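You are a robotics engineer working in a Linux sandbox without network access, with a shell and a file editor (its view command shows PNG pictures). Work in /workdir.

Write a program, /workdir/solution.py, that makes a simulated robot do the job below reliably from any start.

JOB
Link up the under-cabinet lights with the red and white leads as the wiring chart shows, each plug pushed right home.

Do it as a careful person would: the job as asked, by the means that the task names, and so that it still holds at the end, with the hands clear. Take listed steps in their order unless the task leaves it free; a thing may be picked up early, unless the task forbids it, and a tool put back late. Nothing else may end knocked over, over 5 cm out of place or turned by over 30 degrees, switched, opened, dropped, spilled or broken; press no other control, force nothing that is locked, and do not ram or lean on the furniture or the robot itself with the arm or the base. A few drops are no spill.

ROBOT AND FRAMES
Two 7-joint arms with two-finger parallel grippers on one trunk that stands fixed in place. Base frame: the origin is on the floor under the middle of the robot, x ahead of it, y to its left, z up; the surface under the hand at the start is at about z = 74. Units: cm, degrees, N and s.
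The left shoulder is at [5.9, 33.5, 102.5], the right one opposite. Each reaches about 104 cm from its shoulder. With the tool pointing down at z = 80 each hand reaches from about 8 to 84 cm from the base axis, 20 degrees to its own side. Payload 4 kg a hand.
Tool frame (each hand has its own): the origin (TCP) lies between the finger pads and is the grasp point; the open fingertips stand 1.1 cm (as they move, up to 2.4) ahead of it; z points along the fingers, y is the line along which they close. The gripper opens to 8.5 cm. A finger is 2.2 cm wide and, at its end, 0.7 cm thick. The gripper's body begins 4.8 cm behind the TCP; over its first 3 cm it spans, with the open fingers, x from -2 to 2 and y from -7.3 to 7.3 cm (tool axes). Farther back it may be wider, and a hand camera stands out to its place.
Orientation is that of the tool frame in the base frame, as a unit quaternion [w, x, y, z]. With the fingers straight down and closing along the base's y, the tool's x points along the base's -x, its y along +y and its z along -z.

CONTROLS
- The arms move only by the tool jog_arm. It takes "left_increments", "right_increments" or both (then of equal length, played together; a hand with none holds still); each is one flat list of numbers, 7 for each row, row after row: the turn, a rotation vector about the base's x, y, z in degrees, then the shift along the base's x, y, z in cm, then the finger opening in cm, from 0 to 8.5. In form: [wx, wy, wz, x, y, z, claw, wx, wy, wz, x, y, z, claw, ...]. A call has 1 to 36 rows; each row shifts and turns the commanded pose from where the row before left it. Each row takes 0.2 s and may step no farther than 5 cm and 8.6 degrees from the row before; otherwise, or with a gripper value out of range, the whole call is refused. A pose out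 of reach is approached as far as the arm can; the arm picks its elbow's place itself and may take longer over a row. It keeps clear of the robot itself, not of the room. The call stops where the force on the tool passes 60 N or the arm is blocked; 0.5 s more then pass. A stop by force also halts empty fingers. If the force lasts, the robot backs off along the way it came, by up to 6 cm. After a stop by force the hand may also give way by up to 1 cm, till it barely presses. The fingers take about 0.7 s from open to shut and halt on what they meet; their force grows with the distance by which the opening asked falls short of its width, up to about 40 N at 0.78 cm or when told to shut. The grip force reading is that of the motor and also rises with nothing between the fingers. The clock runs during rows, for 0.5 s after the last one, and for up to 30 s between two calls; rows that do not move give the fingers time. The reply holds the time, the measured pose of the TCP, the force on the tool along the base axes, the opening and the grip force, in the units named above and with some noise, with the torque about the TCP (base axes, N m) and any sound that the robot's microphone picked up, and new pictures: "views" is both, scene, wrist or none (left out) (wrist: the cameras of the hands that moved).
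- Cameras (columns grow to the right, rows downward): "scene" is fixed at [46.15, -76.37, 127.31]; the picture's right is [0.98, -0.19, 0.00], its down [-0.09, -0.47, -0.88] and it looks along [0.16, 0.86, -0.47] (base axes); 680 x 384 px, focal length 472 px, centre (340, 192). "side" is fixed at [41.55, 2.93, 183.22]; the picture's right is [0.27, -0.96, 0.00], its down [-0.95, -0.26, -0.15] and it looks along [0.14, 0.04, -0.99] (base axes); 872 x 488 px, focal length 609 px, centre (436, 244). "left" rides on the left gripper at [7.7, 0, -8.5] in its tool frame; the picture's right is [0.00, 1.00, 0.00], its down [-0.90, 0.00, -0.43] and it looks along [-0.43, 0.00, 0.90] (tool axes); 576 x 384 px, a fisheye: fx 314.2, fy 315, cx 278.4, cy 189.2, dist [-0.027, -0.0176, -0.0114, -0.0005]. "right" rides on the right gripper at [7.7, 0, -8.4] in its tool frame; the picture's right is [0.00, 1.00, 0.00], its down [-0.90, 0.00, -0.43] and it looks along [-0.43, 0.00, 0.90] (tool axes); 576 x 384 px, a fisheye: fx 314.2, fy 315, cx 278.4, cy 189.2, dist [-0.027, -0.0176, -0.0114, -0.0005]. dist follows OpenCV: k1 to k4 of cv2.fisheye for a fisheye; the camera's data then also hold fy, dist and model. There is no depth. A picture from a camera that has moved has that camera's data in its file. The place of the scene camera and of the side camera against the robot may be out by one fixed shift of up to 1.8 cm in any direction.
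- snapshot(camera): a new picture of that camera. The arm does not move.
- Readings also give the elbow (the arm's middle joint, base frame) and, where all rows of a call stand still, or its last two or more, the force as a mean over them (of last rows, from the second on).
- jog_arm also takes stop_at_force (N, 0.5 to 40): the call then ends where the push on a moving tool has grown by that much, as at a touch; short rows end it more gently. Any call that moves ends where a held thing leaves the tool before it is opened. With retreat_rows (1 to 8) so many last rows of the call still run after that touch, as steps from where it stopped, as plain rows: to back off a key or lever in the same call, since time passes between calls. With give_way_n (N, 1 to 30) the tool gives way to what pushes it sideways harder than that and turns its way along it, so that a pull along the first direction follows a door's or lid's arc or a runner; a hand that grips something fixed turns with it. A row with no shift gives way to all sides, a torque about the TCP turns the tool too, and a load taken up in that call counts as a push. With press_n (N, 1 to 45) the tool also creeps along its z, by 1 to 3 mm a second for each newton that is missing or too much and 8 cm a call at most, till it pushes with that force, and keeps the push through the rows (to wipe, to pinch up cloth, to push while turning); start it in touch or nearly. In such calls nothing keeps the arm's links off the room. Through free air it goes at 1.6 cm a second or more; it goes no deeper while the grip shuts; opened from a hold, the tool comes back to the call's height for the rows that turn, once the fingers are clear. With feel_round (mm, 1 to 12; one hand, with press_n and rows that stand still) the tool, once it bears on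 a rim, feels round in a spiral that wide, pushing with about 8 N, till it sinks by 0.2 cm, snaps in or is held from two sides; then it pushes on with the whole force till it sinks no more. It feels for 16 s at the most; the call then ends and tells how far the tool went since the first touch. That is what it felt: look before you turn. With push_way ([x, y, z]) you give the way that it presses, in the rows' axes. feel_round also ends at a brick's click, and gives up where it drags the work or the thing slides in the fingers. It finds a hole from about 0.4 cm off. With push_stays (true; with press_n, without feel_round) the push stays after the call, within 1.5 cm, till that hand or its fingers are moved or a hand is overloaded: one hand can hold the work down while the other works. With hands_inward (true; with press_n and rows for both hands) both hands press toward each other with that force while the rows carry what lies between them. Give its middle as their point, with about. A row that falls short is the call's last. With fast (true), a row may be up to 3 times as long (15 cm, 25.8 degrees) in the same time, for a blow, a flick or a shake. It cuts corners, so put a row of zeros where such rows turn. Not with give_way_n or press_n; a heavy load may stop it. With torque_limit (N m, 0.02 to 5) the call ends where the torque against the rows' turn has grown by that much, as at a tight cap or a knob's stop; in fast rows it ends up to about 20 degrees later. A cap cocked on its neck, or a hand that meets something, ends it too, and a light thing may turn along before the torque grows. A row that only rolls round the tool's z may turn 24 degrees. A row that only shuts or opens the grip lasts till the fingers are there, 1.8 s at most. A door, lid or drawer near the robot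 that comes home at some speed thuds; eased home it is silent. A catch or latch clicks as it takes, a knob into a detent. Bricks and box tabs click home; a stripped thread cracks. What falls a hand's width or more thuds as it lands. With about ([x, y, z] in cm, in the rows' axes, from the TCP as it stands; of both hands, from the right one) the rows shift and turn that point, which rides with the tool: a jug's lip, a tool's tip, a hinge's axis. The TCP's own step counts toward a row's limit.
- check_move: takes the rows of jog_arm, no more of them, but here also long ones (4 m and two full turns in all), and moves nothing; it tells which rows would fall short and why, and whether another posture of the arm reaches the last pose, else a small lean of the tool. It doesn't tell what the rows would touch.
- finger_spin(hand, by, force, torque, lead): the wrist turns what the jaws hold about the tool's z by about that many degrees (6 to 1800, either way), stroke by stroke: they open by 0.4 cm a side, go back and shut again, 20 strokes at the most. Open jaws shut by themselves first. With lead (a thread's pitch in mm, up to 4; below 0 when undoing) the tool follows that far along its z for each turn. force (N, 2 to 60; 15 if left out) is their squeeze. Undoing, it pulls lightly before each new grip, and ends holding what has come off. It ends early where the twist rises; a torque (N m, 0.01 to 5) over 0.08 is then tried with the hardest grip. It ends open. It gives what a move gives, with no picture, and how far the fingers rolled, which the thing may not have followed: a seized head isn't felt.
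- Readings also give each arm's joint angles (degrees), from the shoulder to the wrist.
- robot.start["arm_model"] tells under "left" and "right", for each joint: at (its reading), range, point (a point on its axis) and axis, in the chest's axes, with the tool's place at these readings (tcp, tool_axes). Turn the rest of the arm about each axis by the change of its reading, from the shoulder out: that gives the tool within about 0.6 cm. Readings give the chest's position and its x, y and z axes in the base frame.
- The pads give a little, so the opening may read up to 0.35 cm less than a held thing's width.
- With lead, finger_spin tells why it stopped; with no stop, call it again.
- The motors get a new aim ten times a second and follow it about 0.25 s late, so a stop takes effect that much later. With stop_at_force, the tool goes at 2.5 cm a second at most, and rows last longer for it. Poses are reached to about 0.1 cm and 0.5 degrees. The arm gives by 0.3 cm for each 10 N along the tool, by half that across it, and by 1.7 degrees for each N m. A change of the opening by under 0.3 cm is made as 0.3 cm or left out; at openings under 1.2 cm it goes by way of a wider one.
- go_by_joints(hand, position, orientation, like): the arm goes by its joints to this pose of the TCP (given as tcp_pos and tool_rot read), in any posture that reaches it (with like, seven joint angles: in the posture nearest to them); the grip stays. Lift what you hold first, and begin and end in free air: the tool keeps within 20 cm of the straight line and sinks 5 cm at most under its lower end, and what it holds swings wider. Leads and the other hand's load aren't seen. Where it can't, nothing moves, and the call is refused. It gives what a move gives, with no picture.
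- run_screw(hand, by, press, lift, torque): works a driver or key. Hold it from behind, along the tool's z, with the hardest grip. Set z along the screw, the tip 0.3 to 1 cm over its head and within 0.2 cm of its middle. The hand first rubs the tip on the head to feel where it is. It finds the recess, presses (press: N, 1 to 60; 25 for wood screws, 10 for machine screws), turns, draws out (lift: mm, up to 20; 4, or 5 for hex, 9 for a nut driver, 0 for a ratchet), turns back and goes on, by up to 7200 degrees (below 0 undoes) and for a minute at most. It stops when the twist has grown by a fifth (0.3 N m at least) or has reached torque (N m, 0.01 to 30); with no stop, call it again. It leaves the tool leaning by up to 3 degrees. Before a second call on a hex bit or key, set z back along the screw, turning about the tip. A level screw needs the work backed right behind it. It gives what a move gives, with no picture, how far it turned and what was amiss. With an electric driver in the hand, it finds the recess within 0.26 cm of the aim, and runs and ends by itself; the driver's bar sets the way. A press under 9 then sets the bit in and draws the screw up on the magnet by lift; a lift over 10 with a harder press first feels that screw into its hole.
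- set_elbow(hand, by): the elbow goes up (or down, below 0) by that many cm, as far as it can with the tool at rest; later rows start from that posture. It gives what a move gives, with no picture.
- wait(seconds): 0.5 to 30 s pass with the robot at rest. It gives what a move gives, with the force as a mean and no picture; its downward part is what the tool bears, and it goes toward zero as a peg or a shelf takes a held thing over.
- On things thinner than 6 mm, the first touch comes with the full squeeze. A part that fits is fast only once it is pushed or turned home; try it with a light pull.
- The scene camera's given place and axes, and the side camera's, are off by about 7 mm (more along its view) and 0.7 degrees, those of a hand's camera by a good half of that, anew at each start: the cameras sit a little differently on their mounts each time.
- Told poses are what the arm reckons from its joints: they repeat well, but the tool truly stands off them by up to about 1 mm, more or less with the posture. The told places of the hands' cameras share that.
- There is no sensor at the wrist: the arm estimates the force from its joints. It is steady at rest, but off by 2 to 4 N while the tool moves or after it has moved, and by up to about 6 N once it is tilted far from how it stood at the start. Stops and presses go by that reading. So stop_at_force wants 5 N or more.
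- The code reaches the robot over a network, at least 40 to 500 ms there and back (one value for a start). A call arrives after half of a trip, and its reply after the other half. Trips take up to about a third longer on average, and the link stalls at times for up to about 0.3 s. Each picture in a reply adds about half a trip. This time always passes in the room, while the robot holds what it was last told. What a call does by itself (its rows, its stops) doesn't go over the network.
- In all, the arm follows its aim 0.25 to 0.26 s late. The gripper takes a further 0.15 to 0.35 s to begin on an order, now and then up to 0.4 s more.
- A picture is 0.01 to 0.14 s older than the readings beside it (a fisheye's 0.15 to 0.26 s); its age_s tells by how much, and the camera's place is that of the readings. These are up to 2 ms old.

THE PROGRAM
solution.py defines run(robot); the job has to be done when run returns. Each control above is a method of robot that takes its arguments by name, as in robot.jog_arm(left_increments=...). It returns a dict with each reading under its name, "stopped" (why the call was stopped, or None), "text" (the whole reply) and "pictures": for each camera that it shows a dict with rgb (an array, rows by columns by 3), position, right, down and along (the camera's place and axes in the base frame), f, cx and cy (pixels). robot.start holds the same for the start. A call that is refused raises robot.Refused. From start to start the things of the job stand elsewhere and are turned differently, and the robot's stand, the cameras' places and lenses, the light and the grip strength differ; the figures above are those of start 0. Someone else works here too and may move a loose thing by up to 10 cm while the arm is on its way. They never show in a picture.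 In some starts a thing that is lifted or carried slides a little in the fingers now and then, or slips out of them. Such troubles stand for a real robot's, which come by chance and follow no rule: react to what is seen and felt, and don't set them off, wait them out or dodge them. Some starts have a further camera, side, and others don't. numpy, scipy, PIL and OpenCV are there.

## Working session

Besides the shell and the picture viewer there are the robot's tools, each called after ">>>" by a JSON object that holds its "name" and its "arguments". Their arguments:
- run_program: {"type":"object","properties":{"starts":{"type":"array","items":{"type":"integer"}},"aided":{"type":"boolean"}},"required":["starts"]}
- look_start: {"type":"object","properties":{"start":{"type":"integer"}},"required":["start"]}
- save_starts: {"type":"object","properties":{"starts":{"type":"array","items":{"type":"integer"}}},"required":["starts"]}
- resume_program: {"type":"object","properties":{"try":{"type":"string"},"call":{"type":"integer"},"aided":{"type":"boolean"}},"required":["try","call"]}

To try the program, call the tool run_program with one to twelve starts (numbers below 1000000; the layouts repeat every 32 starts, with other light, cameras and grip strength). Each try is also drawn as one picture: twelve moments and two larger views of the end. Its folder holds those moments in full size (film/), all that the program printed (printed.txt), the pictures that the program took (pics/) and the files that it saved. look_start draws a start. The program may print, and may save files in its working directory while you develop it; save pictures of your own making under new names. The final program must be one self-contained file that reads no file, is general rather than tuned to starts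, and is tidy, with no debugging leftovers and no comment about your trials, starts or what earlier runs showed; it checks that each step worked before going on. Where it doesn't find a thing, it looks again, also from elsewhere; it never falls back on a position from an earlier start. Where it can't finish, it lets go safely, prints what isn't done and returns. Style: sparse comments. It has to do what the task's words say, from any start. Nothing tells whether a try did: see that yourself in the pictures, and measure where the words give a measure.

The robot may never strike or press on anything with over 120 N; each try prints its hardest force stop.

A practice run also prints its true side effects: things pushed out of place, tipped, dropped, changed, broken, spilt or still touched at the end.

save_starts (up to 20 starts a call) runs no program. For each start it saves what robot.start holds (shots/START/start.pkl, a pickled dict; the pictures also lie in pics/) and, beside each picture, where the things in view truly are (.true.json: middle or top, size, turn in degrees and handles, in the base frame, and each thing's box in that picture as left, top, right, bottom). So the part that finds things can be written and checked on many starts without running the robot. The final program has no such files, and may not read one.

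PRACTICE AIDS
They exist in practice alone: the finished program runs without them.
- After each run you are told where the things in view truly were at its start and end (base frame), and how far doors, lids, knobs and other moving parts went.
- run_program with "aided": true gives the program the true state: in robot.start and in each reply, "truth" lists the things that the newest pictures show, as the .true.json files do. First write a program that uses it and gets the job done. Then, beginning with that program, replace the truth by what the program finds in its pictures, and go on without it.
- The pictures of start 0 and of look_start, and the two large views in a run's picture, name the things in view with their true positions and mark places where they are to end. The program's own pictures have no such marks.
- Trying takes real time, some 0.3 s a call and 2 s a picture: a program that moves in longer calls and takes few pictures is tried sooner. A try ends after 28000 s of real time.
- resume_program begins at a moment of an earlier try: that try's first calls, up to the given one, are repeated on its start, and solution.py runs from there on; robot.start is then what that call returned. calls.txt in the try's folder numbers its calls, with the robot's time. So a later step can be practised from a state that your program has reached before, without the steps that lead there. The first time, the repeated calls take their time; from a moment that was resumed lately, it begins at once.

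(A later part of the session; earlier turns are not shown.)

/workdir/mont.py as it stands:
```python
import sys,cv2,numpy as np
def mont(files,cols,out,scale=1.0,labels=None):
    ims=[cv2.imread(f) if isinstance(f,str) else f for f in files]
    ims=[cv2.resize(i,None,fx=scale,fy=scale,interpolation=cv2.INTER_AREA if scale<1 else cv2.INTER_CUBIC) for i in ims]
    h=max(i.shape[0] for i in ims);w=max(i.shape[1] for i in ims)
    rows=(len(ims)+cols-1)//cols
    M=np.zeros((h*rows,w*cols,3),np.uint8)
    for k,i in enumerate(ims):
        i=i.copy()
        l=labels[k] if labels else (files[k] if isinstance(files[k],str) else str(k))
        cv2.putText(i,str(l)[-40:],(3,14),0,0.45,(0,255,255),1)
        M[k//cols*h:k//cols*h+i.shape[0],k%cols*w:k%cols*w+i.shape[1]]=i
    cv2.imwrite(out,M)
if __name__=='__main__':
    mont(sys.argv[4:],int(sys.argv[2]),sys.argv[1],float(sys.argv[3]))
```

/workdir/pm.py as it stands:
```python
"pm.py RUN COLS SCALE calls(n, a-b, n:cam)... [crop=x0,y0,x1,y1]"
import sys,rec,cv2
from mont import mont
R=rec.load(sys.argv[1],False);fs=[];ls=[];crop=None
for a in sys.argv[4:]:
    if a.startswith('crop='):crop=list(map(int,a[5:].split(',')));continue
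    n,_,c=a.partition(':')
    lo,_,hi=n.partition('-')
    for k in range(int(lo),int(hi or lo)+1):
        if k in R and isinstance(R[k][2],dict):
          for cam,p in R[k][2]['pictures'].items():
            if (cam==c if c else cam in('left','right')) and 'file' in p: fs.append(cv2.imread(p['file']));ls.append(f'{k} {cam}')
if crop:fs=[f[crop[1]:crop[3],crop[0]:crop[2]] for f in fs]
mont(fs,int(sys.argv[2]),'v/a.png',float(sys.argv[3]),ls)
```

View /workdir/v/a.png

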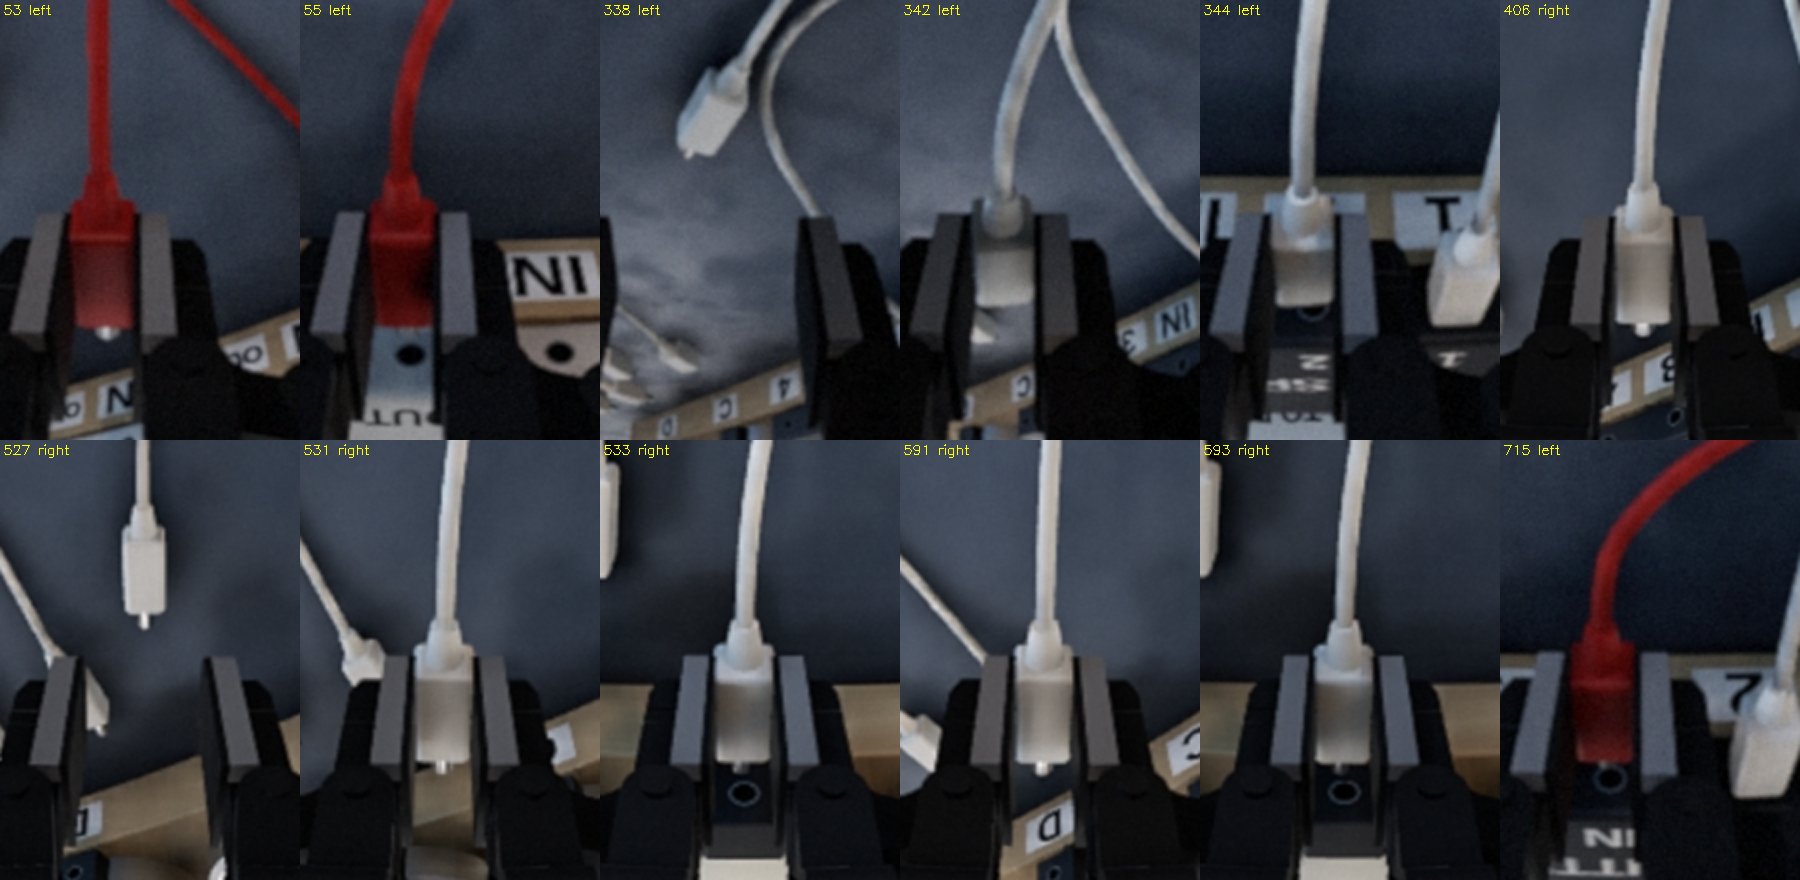

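```bash
cd /workdir && python pm.py 008_start7 4 0.8 84 87 96 100 104 106 113 119 127 131 135 137 && cp v/a.png v/b.png && python pm.py 008_start0 4 0.8 416-420 426-428; grep -A12 "CONNECT dimmer OUT .57.08" runs/008_start0/log.txt | cut -c1-150 | head -3;  grep -E "^\[(43[0-9]|44[0-9]|45[0-8]) " runs/008_start0/log.txt | grep -v " go " | cut -c1-260
```

```text
[420 1021] CONNECT dimmer OUT [57.08, 14.53, 74.63] -36.4 0.0 best 16.32
[421 1023] left go [49.18, 2.31, 90.49, -0.03, -8.0, 0.0] off [0.02, -0.03, -0.06, -0.18, -0.02, -0.24] F [1.6, 0.2, 1.2] w 8.47  
[422 1025] left go [59.18, 5.62, 89.49, -0.03, -8.0, 0.0] off [-0.06, 0.05, 0.03, -0.21, -0.02, 0.21] F [-0.3, -1.3, 2.0] w 8.47  
[453 1097] SIGHT 23 
[453 1097] found [('r', 56.51, 14.59, 0.65, 149.93, 0.13), ('r', 56.13, 13.44, 0.65, -21.86, 0.01), ('w', 65.51, -15.31, 0.65, -29.35, 0.03), ('w', 63.17, -19.53, 0.65, -27.58, 0.06), ('w', 66.68, -24.35, 0.65, -6.63, 0.01), ('w', 66.1, -29.11, 0.65, -8.29, 0.
[453 1097]   trace [56.13, 13.44] [56.51, 14.59] 75.0 63.0
[453 1097] pairs [(56.1, 13.4, 1, 99), (56.5, 14.6, 0, 99)]
[453 1097]   trace [66.1, -29.11] [66.68, -24.35] 16.85 16.85
[453 1097]   trace [65.51, -15.31] [63.17, -19.53] 14.22 14.22
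[453 1097] pairs [(66.1, -29.1, 2, 99), (65.5, -15.3, 3, 99), (66.7, -24.4, 0, 99), (63.2, -19.5, 1, 99)]
[458 1114] SIGHT 5 
[458 1114] found [('r', 57.09, 14.52, 0.65, -37.04, 0.0), ('r', 56.04, 13.31, 0.65, -25.01, 0.0)] gone 0 loose 6
[458 1114] CONNECT dimmer OUT [57.09, 14.52, 74.63] -37.04 0.0 best 14.92
```

View /workdir/v/b.png

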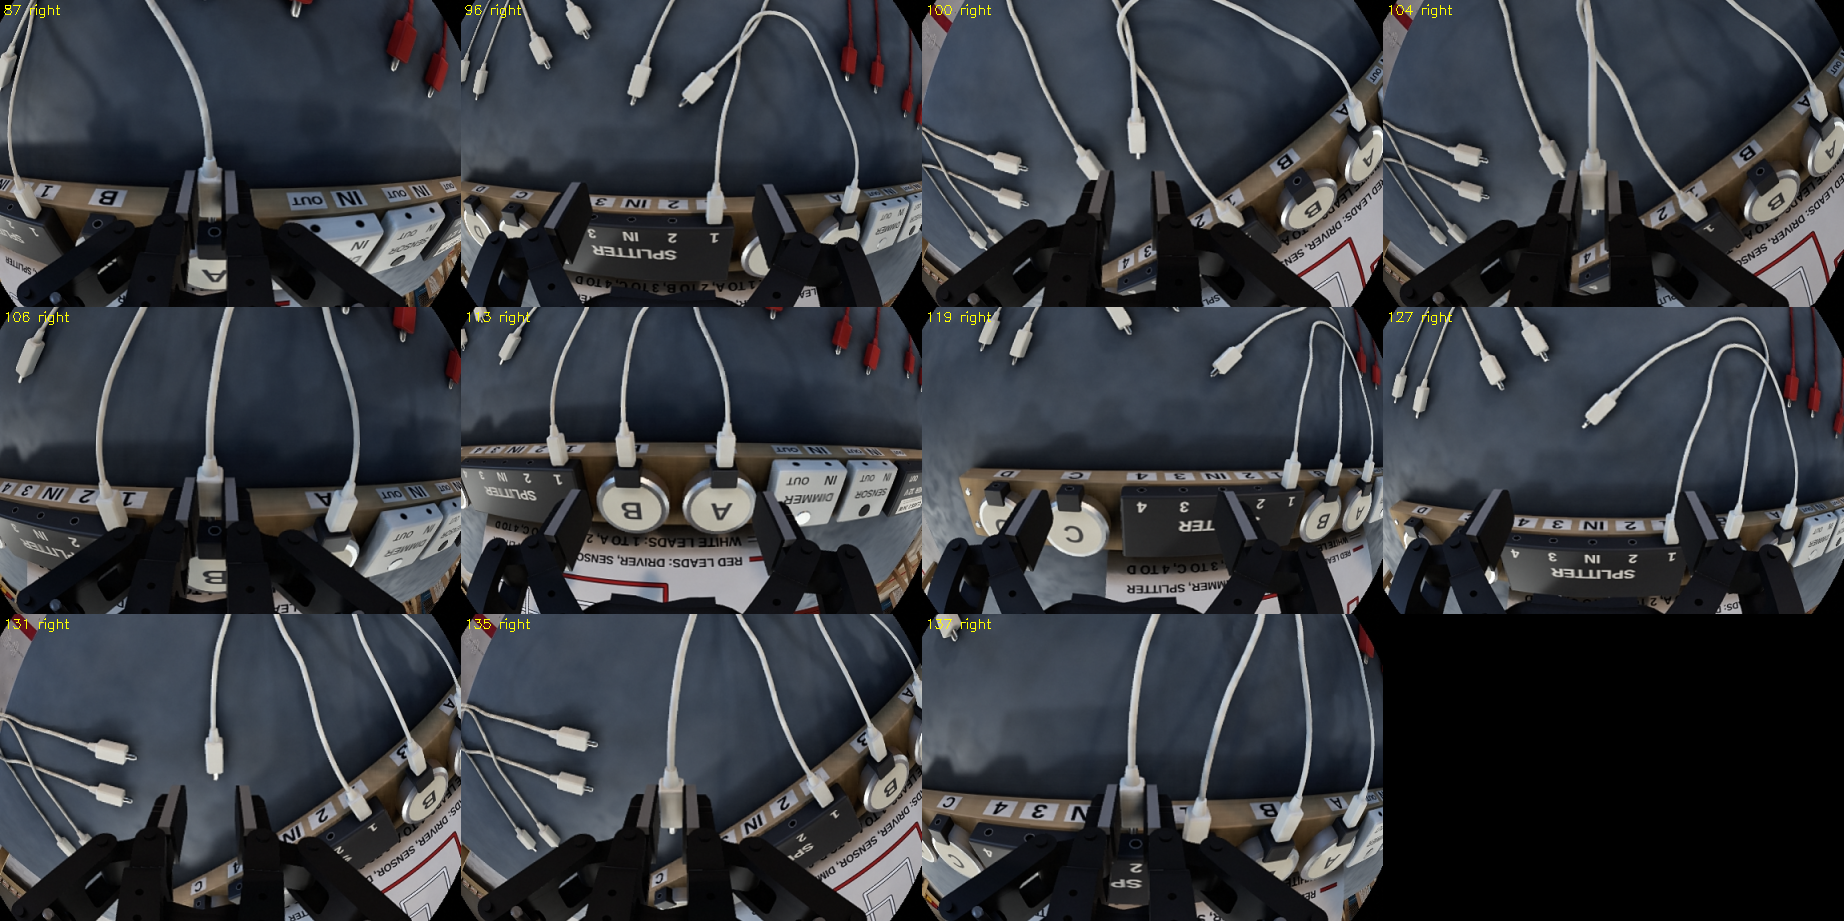

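View /workdir/v/a.png

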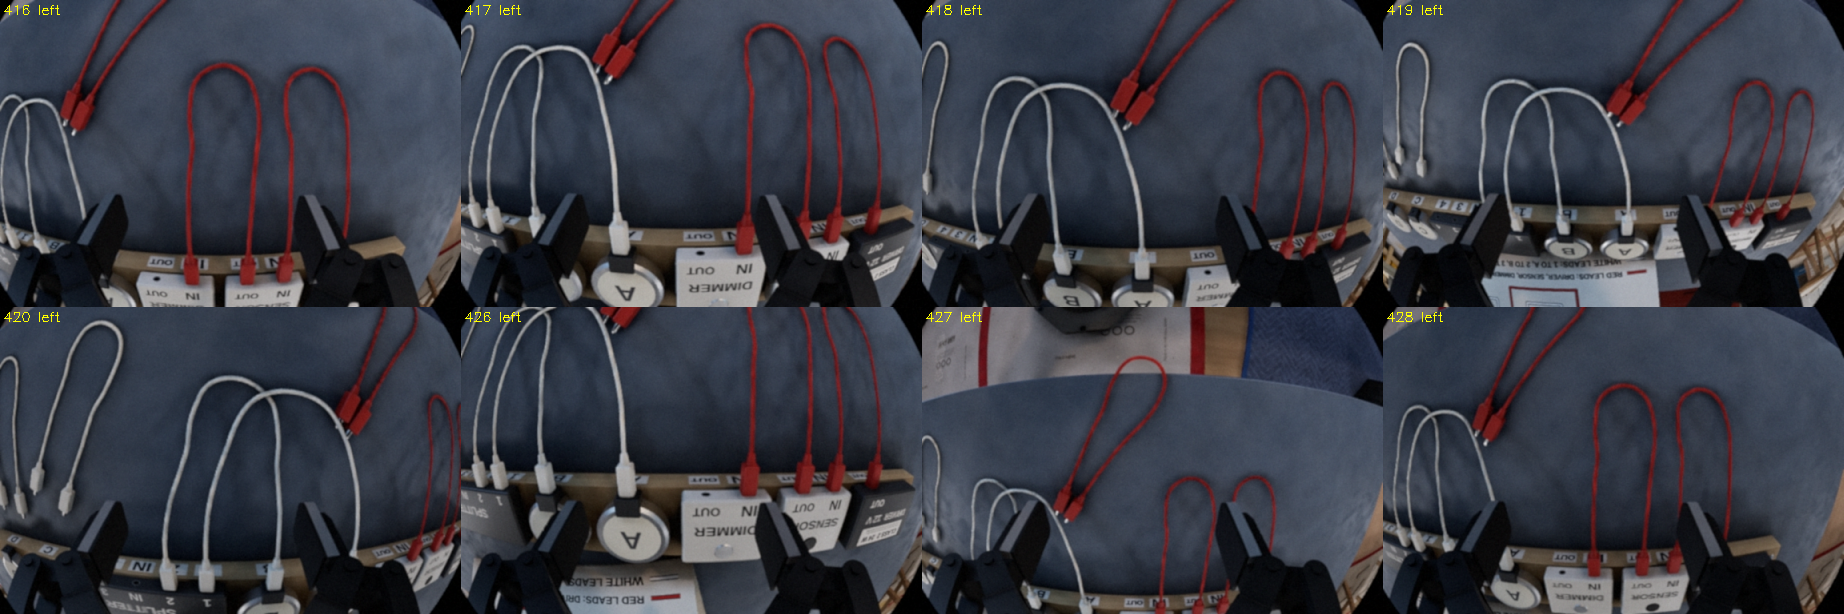

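```bash
cd /workdir; ls; wc -l src/*
```

```text
__pycache__
base0.py
build.sh
cal0.py
cal1.py
cam.py
dev.py
endview.py
ins.py
mont.py
old
pics
pm.py
rec.py
runs
shots
solution.py
src
start0
t.py
t2.py
v
  103 src/a_base.py
  117 src/b_batten.py
   54 src/c_sight.py
  173 src/d_leads.py
   84 src/e_arm.py
  108 src/f_grasp.py
   90 src/g_plan.py
  349 src/h_job.py
   36 src/z_dev.py
 1114 total
```

```bash
cd /workdir; cat src/a_base.py src/b_batten.py src/c_sight.py
```

```text
"""Wire up the under-cabinet lights: find the batten and the leads with the hand cameras, then plug in each lead."""
import collections
import functools
import itertools

import cv2
import numpy as np
from scipy import ndimage
from scipy.optimize import least_squares, linear_sum_assignment
from scipy.spatial import cKDTree
from scipy.spatial.transform import Rotation

# Sockets from left to right, with their distance along the batten from its middle (cm).
SOCKETS = {
    'driver OUT': 33.95, 'sensor IN': 28.25, 'sensor OUT': 24.65, 'dimmer IN': 19.45, 'dimmer OUT': 15.85,
    'light A': 9.25, 'light B': 1.25, 'splitter 1': -5.15, 'splitter 2': -8.75, 'splitter IN': -12.35,
    'splitter 3': -15.95, 'splitter 4': -19.55, 'light C': -25.95, 'light D': -33.95,
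}
SOCKET_HEIGHT = 4.1
LABEL_HEIGHT, LABEL_WIDTH, LABEL_PROUD = 1.6, 2.8, 0.35
TABLE_GUESS = 74.0

UP = np.array([0.0, 0.0, 1.0])
DOWN = np.diag([-1.0, 1.0, -1.0])
SIDE = {'left': 1, 'right': -1}


def turn(axis, degrees):
    return Rotation.from_euler(axis, degrees, degrees=True).as_matrix()


def tool(yaw, tilt=0.0, roll=0.0):
    """Fingers down, leaning forward by tilt, with the camera behind them as seen along yaw."""
    return turn('z', yaw) @ turn('x', roll) @ turn('y', -tilt) @ DOWN


def heading(yaw):
    return np.array([np.cos(np.radians(yaw)), np.sin(np.radians(yaw)), 0.0])


def wrap(degrees):
    return (degrees + 180.0) % 360.0 - 180.0


def length(v):
    return np.linalg.norm(v, axis=-1)


class View:
    """A fisheye picture of a hand camera; mount is the correction of its told place."""

    def __init__(self, picture, hand, mount):
        self.rgb = np.ascontiguousarray(picture['rgb'])
        self.hand = hand
        self.size = np.array(self.rgb.shape[1::-1])
        self.focal = np.array([picture['f'], picture.get('fy', picture['f'])])
        self.centre = np.array([picture['cx'], picture['cy']])
        self.dist = np.array(picture.get('dist', np.zeros(4)))
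        u, _, v = np.linalg.svd(np.array([picture['right'], picture['down'], picture['along']], float))
        self.told = np.array(picture['position'], float), u @ v
        self.remount(mount)

    def remount(self, mount):
        place, axes = self.told
        self.axes = Rotation.from_rotvec(mount[:3]).as_matrix() @ axes
        self.place = place + mount[3:] @ axes

    def bend(self, angle):
        a2, k = angle * angle, self.dist
        return angle * (1 + a2 * (k[0] + a2 * (k[1] + a2 * (k[2] + a2 * k[3]))))

    def project(self, points):
        q = (np.asarray(points, float) - self.place) @ self.axes.T
        r = np.hypot(q[..., 0], q[..., 1]) + 1e-9
        angle = np.arctan2(r, q[..., 2])
        radius = np.where(angle < 1.15, self.bend(angle), 9.0)
        return q[..., :2] * (radius / r)[..., None] * self.focal + self.centre

    def ray(self, pixels):
        a = (np.asarray(pixels, float) - self.centre) / self.focal
        r = length(a) + 1e-9
        angles = np.linspace(0, 1.25, 1000)
        angle = np.interp(r, self.bend(angles), angles)
        return np.concatenate([a * (np.sin(angle) / r)[..., None], np.cos(angle)[..., None]], -1) @ self.axes

    def inside(self, pixels, margin=2):
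        within = ((pixels > margin) & (pixels < self.size - 1 - margin)).all(-1)
        return within & (length((pixels - self.centre) / self.focal) < 0.97)


def sample(image, pixels):
    """Bilinear look-up at an array of pixel positions of any shape."""
    flat = np.asarray(pixels, np.float32).reshape(-1, 2)
    count = len(flat)
    flat = np.concatenate([flat, np.zeros((-count % 512 or 512, 2), np.float32)]).reshape(-1, 512, 2)
    values = cv2.remap(image, flat, None, cv2.INTER_LINEAR, borderMode=cv2.BORDER_CONSTANT)
    return values.reshape((-1,) + image.shape[2:])[:count].reshape(np.shape(pixels)[:-1] + image.shape[2:])


def peak(before, at, after):
    return 0.5 * (before - after) / min(before - 2 * at + after, -1e-9)


class Batten:
    """x, y, z are the middle of the row of sockets; plugs go in along `into`."""

    def __init__(self, x, y, z, yaw):
        self.middle, self.yaw = np.array([x, y, z]), yaw
        self.into, self.along = heading(yaw), heading(yaw + 90)
        self.table = z - SOCKET_HEIGHT

    def at(self, back, along, up=0.0):
        return self.middle - back * self.into + along * self.along + up * UP

    def socket(self, name):
        return self.at(0, SOCKETS[name])

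    def gap(self, points):
        return (self.middle - points) @ self.into

    def offset(self, points):
        return (points - self.middle) @ self.along


def guess_batten(views):
    """Rough poses, likeliest first, from the row of white labels on the wooden front."""
    step = 0.4
    xs, ys = np.arange(52, 92, step), np.arange(-70, 70, step)
    s = np.arange(-42, 42, step)
    labels = np.abs(s[:, None] - np.array(list(SOCKETS.values()))).min(1) < LABEL_WIDTH / 2
    pattern = np.where(labels, -1.0 / labels.sum(), 1.0 / (~labels).sum()).astype(np.float32)[None]
    even = np.full_like(pattern, 1.0 / len(s))
    looks = []
    for view in views:
        r, g, b = np.moveaxis(cv2.GaussianBlur(view.rgb.astype(np.float32), (0, 0), 0.8), -1, 0)
        warm = (np.minimum(r, 1.3 * g) + g - 2 * b) / (r + g + b + 30)
        looks.append(np.dstack([np.clip(warm, -0.1, 0.25), np.log(r + g + b + 30)]))
    found = []
    for yaw in np.arange(-20, 20.1, 0.8):
        grid = xs[:, None, None] * heading(yaw) + ys[None, :, None] * heading(yaw + 90)
        total = 0
        for view, look in zip(views, looks):
            front = view.project(grid + (TABLE_GUESS + LABEL_HEIGHT) * UP)
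            floor = view.project(grid + TABLE_GUESS * UP - 1.5 * heading(yaw))
            seen = view.inside(front) & view.inside(floor)
            on, before = sample(look, front), sample(look, floor)
            rise = np.clip(on - before, 0, [0.25, 0.6]).astype(np.float32) * seen[..., None]
            warm = np.ascontiguousarray(rise[..., 0] - 0.12 * seen)
            score = cv2.matchTemplate(warm.astype(np.float32), pattern, cv2.TM_CCORR)
            score += 0.2 * cv2.matchTemplate(np.ascontiguousarray(rise[..., 1]), even, cv2.TM_CCORR)
            total = total + cv2.blur(score, (3, 3))
        for i, j in np.argwhere((total == ndimage.maximum_filter(total, 9)) & (total > 0.4 * total.max())):
            x, y, _ = (xs[i] + LABEL_PROUD) * heading(yaw) + (ys[j] - s[0]) * heading(yaw + 90)
            found.append((total[i, j], Batten(x, y, TABLE_GUESS + SOCKET_HEIGHT, yaw)))
    guesses = []
    for _, guess in sorted(found, key=lambda f: -f[0]):
        if all(length(guess.middle - other.middle) > 2 for other in guesses):
            guesses.append(guess)
    return guesses[:6]


SOCKET_PIXEL, SOCKET_PATCH = 0.04, 16


def socket_template(pale):
    g = np.arange(-SOCKET_PATCH, SOCKET_PATCH + 1) * SOCKET_PIXEL
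    r = np.hypot(*np.meshgrid(g, g))
    edge = lambda d: np.clip(d / SOCKET_PIXEL + 0.5, 0, 1)
    image = edge(r - 0.31) if pale else 0.35 * edge(r - 0.29) + 0.65 * edge(np.minimum(r - 0.29, 0.39 - r))
    return cv2.GaussianBlur(image.astype(np.float32), (0, 0), 1.3)


def spot_socket(view, batten, name, window):
    """Pixel of the middle of an empty socket within window cm of where it is expected, or None."""
    point, right = batten.socket(name), -batten.along
    pixel = view.project(point)
    scale = np.linalg.svd((view.project([point + 0.1 * right, point - 0.1 * UP]) - pixel) * 10)[1][1]
    if not view.inside(pixel, 15) or scale < 8:
        return None
    n = int(window / SOCKET_PIXEL) + SOCKET_PATCH
    g = np.arange(-n, n + 1) * SOCKET_PIXEL
    patch = sample(view.rgb, view.project(point + g[None, :, None] * right - g[:, None, None] * UP))
    pale = name.startswith(('sensor', 'dimmer'))
    score = cv2.matchTemplate(patch.astype(np.float32).mean(2), socket_template(pale), cv2.TM_CCOEFF_NORMED)
    i, j = np.unravel_index(score.argmax(), score.shape)
    if not (0 < i < len(score) - 1 and 0 < j < len(score) - 1) or score[i, j] < (0.9 if pale else 0.7):
        return None
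    across = g[j + SOCKET_PATCH] + SOCKET_PIXEL * peak(*score[i, j - 1:j + 2])
    down = g[i + SOCKET_PATCH] + SOCKET_PIXEL * peak(*score[i - 1:i + 2, j])
    return view.project(point + across * right - down * UP)


def calibrate(views, batten):
    """Fit the batten's pose and both camera mounts to the sockets seen. Returns them with the sightings per hand."""
    x = np.r_[batten.middle, batten.yaw, np.zeros(12)]
    prior = np.r_[[0.01] * 3, [0.6] * 3]

    def unpack(x):
        mounts = {'left': x[4:10], 'right': x[10:16]}
        for view in views:
            view.remount(mounts[view.hand])
        return Batten(*x[:4]), mounts

    def misses(x):
        guess = unpack(x)[0]
        return np.array([view.project(guess.socket(name)) - pixel for view, name, pixel in seen]).reshape(-1, 2)

    def residuals(x):
        return np.r_[misses(x).ravel(), 0.5 * x[4:10] / prior, 0.5 * x[10:16] / prior, (x[2] - batten.middle[2]) * 0.5]

    for window, loose in ((1.7, 8.0), (1.0, 2.0), (0.4, 0.7)):
        guess = unpack(x)[0]
        seen = [(view, name, spot_socket(view, guess, name, window)) for view in views for name in SOCKETS]
        seen = [s for s in seen if s[2] is not None]
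        x = least_squares(residuals, x, loss='soft_l1', f_scale=loose, x_scale='jac').x
    good = length(misses(x)) < 2.0
    counts = {hand: sum(ok and s[0].hand == hand for ok, s in zip(good, seen)) for hand in SIDE}
    return *unpack(x), counts




def fingertip(opening):
    """How far the fingertips stand ahead of the TCP."""
    return float(np.interp(opening, [1.3, 2.8, 4.5, 6.5, 8.5], [2.42, 2.35, 2.18, 1.78, 1.07]))


def box_points(low, high, counts):
    return np.array(list(itertools.product(*(np.linspace(a, b, n) for a, b, n in zip(low, high, counts)))))


class Outline:
    """The leads in one picture: how deep each pixel lies within one, which are red, and which tell anything."""

    def __init__(self, view, batten, tcp, axes, opening):
        self.view = view
        fine = cv2.resize(view.rgb, None, fx=2, fy=2, interpolation=cv2.INTER_CUBIC).astype(np.float32)
        r, g, _ = np.moveaxis(cv2.GaussianBlur(fine, (0, 0), 0.8), -1, 0)
        ground = cv2.medianBlur(np.ascontiguousarray(view.rgb[::2, ::2, 0]), 31)
        ground = cv2.resize(ground, r.shape[::-1]).astype(np.float32)
        brightest = max(np.percentile(g, 99.8), 170.0)
        red = r - 1.45 * g > 8
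        shade = np.minimum(ground, cv2.erode(r, np.ones((15, 15))))
        lead = red | (r > np.maximum(shade + 0.24 * (brightest - shade), 1.08 * ground + 5))
        known = self.open_to_table(batten, tcp, axes, opening)
        inside = cv2.distanceTransform((lead | ~known).astype(np.uint8), cv2.DIST_L2, 5)
        outside = cv2.distanceTransform((~lead & known).astype(np.uint8), cv2.DIST_L2, 5)
        depth = np.where(inside > 0, inside - 0.5, 0.5 - outside) / (2 * view.focal[0])
        self.maps = np.dstack([depth, known, red, lead & ~red]).astype(np.float32)

    def open_to_table(self, batten, tcp, axes, opening):
        view = self.view
        pixels = np.dstack(np.meshgrid(*(np.arange(n) for n in view.size))).astype(float)
        rays = view.ray(pixels)
        fall = np.maximum(-rays[..., 2:], 1e-3)
        hit = view.place + rays * (view.place[2] - batten.table) / fall
        known = (view.inside(pixels) & (batten.gap(hit) > LABEL_PROUD + 0.3) & (fall[..., 0] > 0.45)).astype(np.uint8)
        half, tip = opening / 2, fingertip(opening)
        parts = (((-1.25, half - 0.15, tip - 4.2), (1.25, half + 1.1, tip + 0.15)),
                 ((-1.25, half - 0.15, tip - 5.0), (1.25, half + 1.7, tip - 2.2)),
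                 ((-1.7, half - 1.0, -8.0), (1.7, half + 3.3, tip - 4.3)),
                 ((-3.9, 0.0, -9.0), (3.9, 4.0, -6.3)))
        for side in (1, -1):
            for low, high in parts:
                corners = view.project(tcp + (box_points(low, high, (3, 3, 3)) * [1, side, 1]) @ axes.T)
                corners = corners[length(corners - view.centre) < 450]
                if len(corners) > 2:
                    cv2.fillConvexPoly(known, cv2.convexHull(corners.astype(np.int32)), 0)
        return cv2.resize(known, None, fx=2, fy=2, interpolation=cv2.INTER_NEAREST) > 0

    def read(self, points):
        """At each point: its depth within a lead in cm (below 0 outside), whether that is known, red, white."""
        values = sample(self.maps, self.view.project(points) * 2 + 0.5)
        return values[..., 0] * length(points - self.view.place), values[..., 1] > 0.99, values[..., 2], values[..., 3]
```

```bash
cd /workdir; cat src/d_leads.py src/e_arm.py
```

```text
PLUG_LENGTH, PLUG_WIDTH, BARREL, RELIEF = 2.6, 1.3, 1.0, 1.0
CORD_LENGTH, CORD_RADIUS, CORD_STEP = 35.7, 0.19, 0.5
# Balls that fill a plug and the start of its cord: x towards the barrel, y, z, radius.
PLUG_BALLS = np.array([(x, 0, 0, 0.65) for x in (-0.65, 0, 0.65)]
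                      + [(x, y, z, 0.15) for x in (-1.15, 0, 1.15) for y in (-0.5, 0.5) for z in (-0.5, 0.5)]
                      + [(-1.5, 0, 0, 0.38), (-1.85, 0, 0, 0.34), (-2.2, 0, 0, 0.28), (-2.6, 0, 0, 0.14), (-3.1, 0, 0, 0.03)])


class Plug:
    """centre and axes of the body (x points to the barrel); socket is its name once the plug is in."""

    def __init__(self, colour, centre, axes, socket=None):
        self.colour, self.centre, self.axes, self.socket = colour, centre, axes, socket
        self.mate, self.cord, self.trust, self.fresh = None, None, 0.0, True

    def put(self, centre, axes, sure=False):
        """A new place; unless the robot took it there, a long move casts doubt on which plug this is."""
        moved = length(centre - self.centre)
        self.centre, self.axes = centre, axes
        if moved > 1.5:
            self.cord, self.trust = None, self.trust if sure else min(self.trust, 6.0)

    @property
    def way(self):
        return self.axes[:, 0]

    @property
    def yaw(self):
        return np.degrees(np.arctan2(self.way[1], self.way[0]))

    @property
    def tail(self):
        return self.centre - (PLUG_LENGTH / 2 + RELIEF) * self.way

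    def distance(self, points):
        """From the body's surface, below 0 inside."""
        q = np.abs((points - self.centre) @ self.axes) - np.array([PLUG_LENGTH, PLUG_WIDTH, PLUG_WIDTH]) / 2
        return length(np.maximum(q, 0)) + np.minimum(q.max(-1), 0)


def plug_axes(poses):
    angles = poses[..., 3:].reshape(-1, 3)
    return Rotation.from_euler('ZYX', angles).as_matrix().reshape(poses.shape[:-1] + (3, 3))


class Sight:
    """What several outlines of the same moment agree on."""

    def __init__(self, outlines, batten):
        self.outlines, self.batten = outlines, batten

    def read(self, points):
        return [np.stack(part, -1) for part in zip(*(outline.read(points) for outline in self.outlines))]

    def solid(self, points, depth=0.0, views=2):
        """Those of the points that lie so deep within a lead in every picture that shows them."""
        seen = np.zeros(len(points), int)
        for outline in self.outlines:
            if len(points):
                deep, known, _, _ = outline.read(points)
                keep = ~known | (deep > depth)
                points, seen = points[keep], (seen + known)[keep]
        return points[seen >= views]

    def shortfall(self, poses, slack):
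        """By how much each ball of a plug at these poses (x, y, z, yaw, pitch, roll) sticks out in each picture."""
        balls = poses[..., None, :3] + np.einsum('...ij,kj->...ki', plug_axes(poses), PLUG_BALLS[:, :3])
        deep, known, _, _ = self.read(balls)
        short = np.clip(PLUG_BALLS[:, 3:] + slack - deep, 0, 0.8) * known
        return (short / np.sqrt(np.maximum(known.sum(-1, keepdims=True), 1))).reshape(poses.shape[:-1] + (-1,))

    def fit(self, poses):
        def residuals(p):
            lifted = p[..., 2:3] - self.batten.table - PLUG_WIDTH / 2
            rest = np.concatenate([np.where(lifted < 0, 1.0, 0.08) * np.tanh(lifted), 0.15 * np.sin(p[..., 4:])], -1)
            return np.concatenate([self.shortfall(p, 0.12), rest], -1)

        nudge = 0.04 * np.eye(6)
        for damping in np.geomspace(0.3, 0.03, 10):
            r = residuals(poses)
            slope = (residuals(poses[:, None] + nudge) - residuals(poses[:, None] - nudge)) / 0.08
            normal = slope @ slope.transpose(0, 2, 1) + damping * np.eye(6)
            poses = poses - np.clip(np.linalg.solve(normal, slope @ r[..., None])[..., 0], -0.25, 0.25)
        return poses, (self.shortfall(poses, 0.0) ** 2).sum(-1)

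    def plugs(self, low, high, seated=()):
        """The loose plugs between two corners, the best fitting first."""
        grid = np.stack(np.meshgrid(*(np.arange(a, b, 0.3) for a, b in zip(low, high)), indexing='ij'), -1)
        cores = self.solid(grid.reshape(-1, 3), 0.42, 3)
        for plug in seated:
            cores = cores[plug.distance(cores) > 0.4]
        if not len(cores):
            return []
        turns = [(yaw, pitch, 0) for yaw in np.radians(np.arange(0, 360, 15)) for pitch in (0, -0.5, 0.5)]
        poses = np.concatenate(np.broadcast_arrays(cores[:, None], np.array(turns)[None]), -1)
        costs = np.concatenate([(self.shortfall(part, 0.0) ** 2).sum(-1) for part in np.array_split(poses, len(poses) // 100 + 1)])
        poses, costs = poses.reshape(-1, 6), costs.ravel()
        seeds = []
        while len(seeds) < 120 and costs.min() < 1.0:
            seeds.append(poses[costs.argmin()])
            costs[(length(poses[:, :3] - seeds[-1][:3]) < 0.8) & (np.cos(poses[:, 3] - seeds[-1][3]) > 0.3)] = np.inf
        if not seeds:
            return []
        poses, costs = self.fit(np.array(seeds))
        found = []
        for pose, cost in sorted(zip(poses, costs), key=lambda pair: pair[1]):
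            if pose[2] < self.batten.table + 0.88 and abs(pose[4]) < 0.12:
                pose[2], pose[4:] = self.batten.table + PLUG_WIDTH / 2, 0
            plug = Plug(None, pose[:3], plug_axes(pose))
            plug.cost = cost
            spine = plug.centre + np.linspace(-0.9, 0.9, 5)[:, None] * plug.way
            if cost < 0.25 and all(other.distance(spine).min() > 0.15 for other in (*found, *seated)):
                _, known, red, white = self.read(spine)
                plug.colour = 'red' if (red * known).sum() > (white * known).sum() else 'white'
                found.append(plug)
        return found

    def shows(self, plug):
        deep, known, _, _ = self.read(plug.centre + PLUG_BALLS[:3, :3] @ plug.axes.T)
        return not (known & (deep < 0.33)).any()

    def cord_cost(self, points, colour):
        deep, known, red, white = self.read(points)
        miss = np.minimum((np.maximum(CORD_RADIUS - deep, 0) / 0.15) ** 2, 4) + 1.5 * (white if colour == 'red' else red)
        sunk = np.clip(self.batten.table + 0.1 - points[..., 2], 0, 0.5)
        return ((miss * known).sum(-1) + 0.8) / (known.sum(-1) + 0.4) + sunk

    def trace(self, start, ends, others):
        """Follow the cord from a plug. For each of the ends that it may lead to: the cost and the path."""
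        ring = lambda n, r: [(r * np.cos(a), r * np.sin(a)) for a in np.arange(n) * 2 * np.pi / n]
        bends = np.array([(0, 0)] + ring(6, 0.11) + ring(8, 0.25) + [(0.42, 0), (-0.42, 0)])
        points, ways, costs = start.tail[None], -start.way[None], np.zeros(1)
        history, best = [], {}
        for step in range(1, int((CORD_LENGTH + 3) / CORD_STEP)):
            side = np.cross(UP, ways) + [1e-6, 0, 0]
            side /= length(side)[:, None]
            ways = ways[:, None] + bends[:, :1] * side[:, None] + bends[:, 1:] * np.cross(ways, side)[:, None]
            ways = (ways / length(ways)[..., None]).reshape(-1, 3)
            parents = np.repeat(np.arange(len(points)), len(bends))
            points = points[parents] + CORD_STEP * ways
            costs = (costs[:, None] + 8 * (bends ** 2).sum(1)).ravel() + self.cord_cost(points, start.colour)
            for plug in others:
                near = length(points - plug.centre) < 1.6
                costs[near] += 3 * (plug.distance(points[near]) < 0)
            keep = np.argsort(costs)
            keep = keep[costs[keep] < costs[keep[0]] + 25]
            keep = keep[few_per_cell(np.c_[points[keep] / 0.1, ways[keep] / 0.15], 1)]
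            keep = keep[few_per_cell(np.c_[points[keep] / 0.5, ways[keep] / 0.8], 4)][:250]
            points, ways, costs = points[keep], ways[keep], costs[keep]
            history.append((points, parents[keep]))
            for end in ends:
                ahead = (end.tail - points) @ end.way
                off = length(end.tail - points - ahead[:, None] * end.way)
                slip = step * CORD_STEP + ahead - CORD_LENGTH
                total = costs + (off / 0.15) ** 2 + 8 * length(ways - end.way) ** 2 + np.minimum((slip / 0.7) ** 2, 20)
                total[(np.abs(ahead) > CORD_STEP) | (off > 0.6)] = np.inf
                if total.min() < best.get(end, (np.inf,))[0]:
                    index, path = total.argmin(), []
                    for earlier, parent in history[::-1]:
                        path.append(earlier[index])
                        index = parent[index]
                    best[end] = total.min(), np.array([start.tail] + path[::-1])
        return best


def few_per_cell(coordinates, count):
    """Indices, in order, of the first count rows in each cell of the unit grid."""
    keys = np.floor(coordinates).astype(np.int64) @ (1021 ** np.arange(coordinates.shape[1], dtype=np.int64))
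    order = np.argsort(keys, kind='stable')
    rank = np.arange(len(keys)) - np.searchsorted(keys[order], keys[order])
    return np.sort(order[rank < count])


OPEN, SHUT = 8.5, 0.0


def pose(point, yaw=0.0, tilt=0.0, roll=0.0):
    return np.r_[point, yaw, tilt, roll]


def shifted(start, shift):
    return start + np.r_[shift, 0, 0, 0]


def own_yaw(hand, yaw):
    """The same heading within the wrist's range, which lies mostly to the hand's own side."""
    return wrap(yaw - 70 * SIDE[hand]) + 70 * SIDE[hand]


class Arm:
    """Poses are x, y, z, yaw, tilt, roll; aim is the commanded one, from which the next increments count."""

    def __init__(self, robot, hand):
        self.robot, self.hand = robot, hand
        self.mount, self.claw, self.parked, self.sounds = np.zeros(6), OPEN, False, ''
        self.read(robot.start)
        self.aim = self.pose

    def read(self, reply):
        self.reply = reply
        w, x, y, z = reply[self.hand + '_tool_rot']
        self.axes = Rotation.from_quat([x, y, z, w]).as_matrix()
        yaw, roll, tilt = Rotation.from_matrix(self.axes @ DOWN).as_euler('ZXY', degrees=True)
        self.pose = pose(reply[self.hand + '_tcp_pos'], own_yaw(self.hand, yaw), -tilt, roll)
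        self.width = reply[self.hand + '_gripper_width']
        self.force = np.array(reply[self.hand + '_ft_force'])

    def rows(self, poses, step, swing):
        rows, last = [], self.aim
        for goal in poses:
            count = int(max(length(goal[:3] - last[:3]) / step, np.abs(goal[3:] - last[3:]).sum() / swing)) + 1
            for here in np.linspace(last, goal, count + 1)[1:]:
                spin = Rotation.from_matrix(tool(*here[3:]) @ tool(*last[3:]).T).as_rotvec(degrees=True)
                rows.append([*spin, *(here[:3] - last[:3]), self.claw])
                last = here
        return rows

    def flat(self, rows):
        return {self.hand + '_increments': [float(value) for row in rows for value in row]}

    def reaches(self, *poses):
        try:
            return 'every row is in reach' in self.robot.check_move(**self.flat(self.rows(poses, 25, 45)))['text']
        except self.robot.Refused:
            return False

    def go(self, *poses, claw=None, step=4.0, still=1, look=False, loaded=False, **how):
        """Move through the poses; False if the move was stopped or fell short."""
        self.claw = self.claw if claw is None else claw
        self.parked = False
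        rows = self.rows(poses, step, 7.5) + [[0] * 6 + [self.claw]] * (4 if look else still)
        while rows:
            now, rows = rows[:36], rows[36:]
            self.read(self.robot.jog_arm(**self.flat(now), views='wrist' if look else 'none', **how))
            self.sounds += ''.join(line for line in self.reply['text'].splitlines() if line.startswith('heard'))
            if self.reply['stopped']:
                break
        goal = poses[-1] if poses else self.aim
        off = max(length(self.pose[:3] - goal[:3]), 0.15 * np.abs(self.pose[3:] - goal[3:]).max())
        log(self.hand, 'go', goal, 'off', self.pose - goal, 'F', self.force, 'w', self.width, how or '', [l for l in self.reply['text'].splitlines() if not l.startswith(('left_', 'right_', 'chest', 'time', 'left joints', 'right joints', 'Pictures'))] or '')
        lost = self.reply['stopped'] or 'press_n' in how or (not loaded and off > (0.06 if look or still > 1 else 0.3))
        self.aim = self.pose if lost else goal
        return not self.reply['stopped'] and off < 0.5

    def view(self):
        picture = self.reply['pictures'].get(self.hand) or self.robot.snapshot(camera=self.hand)['pictures'][self.hand]
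        return View(picture, self.hand, self.mount)

    def outline(self, batten):
        return Outline(self.view(), batten, self.pose[:3], self.axes, self.width)

    def heard(self, sound):
        """Whether this sound came since it was last asked for."""
        came, self.sounds = sound in self.sounds, self.sounds.replace(sound, '')
        return came
```

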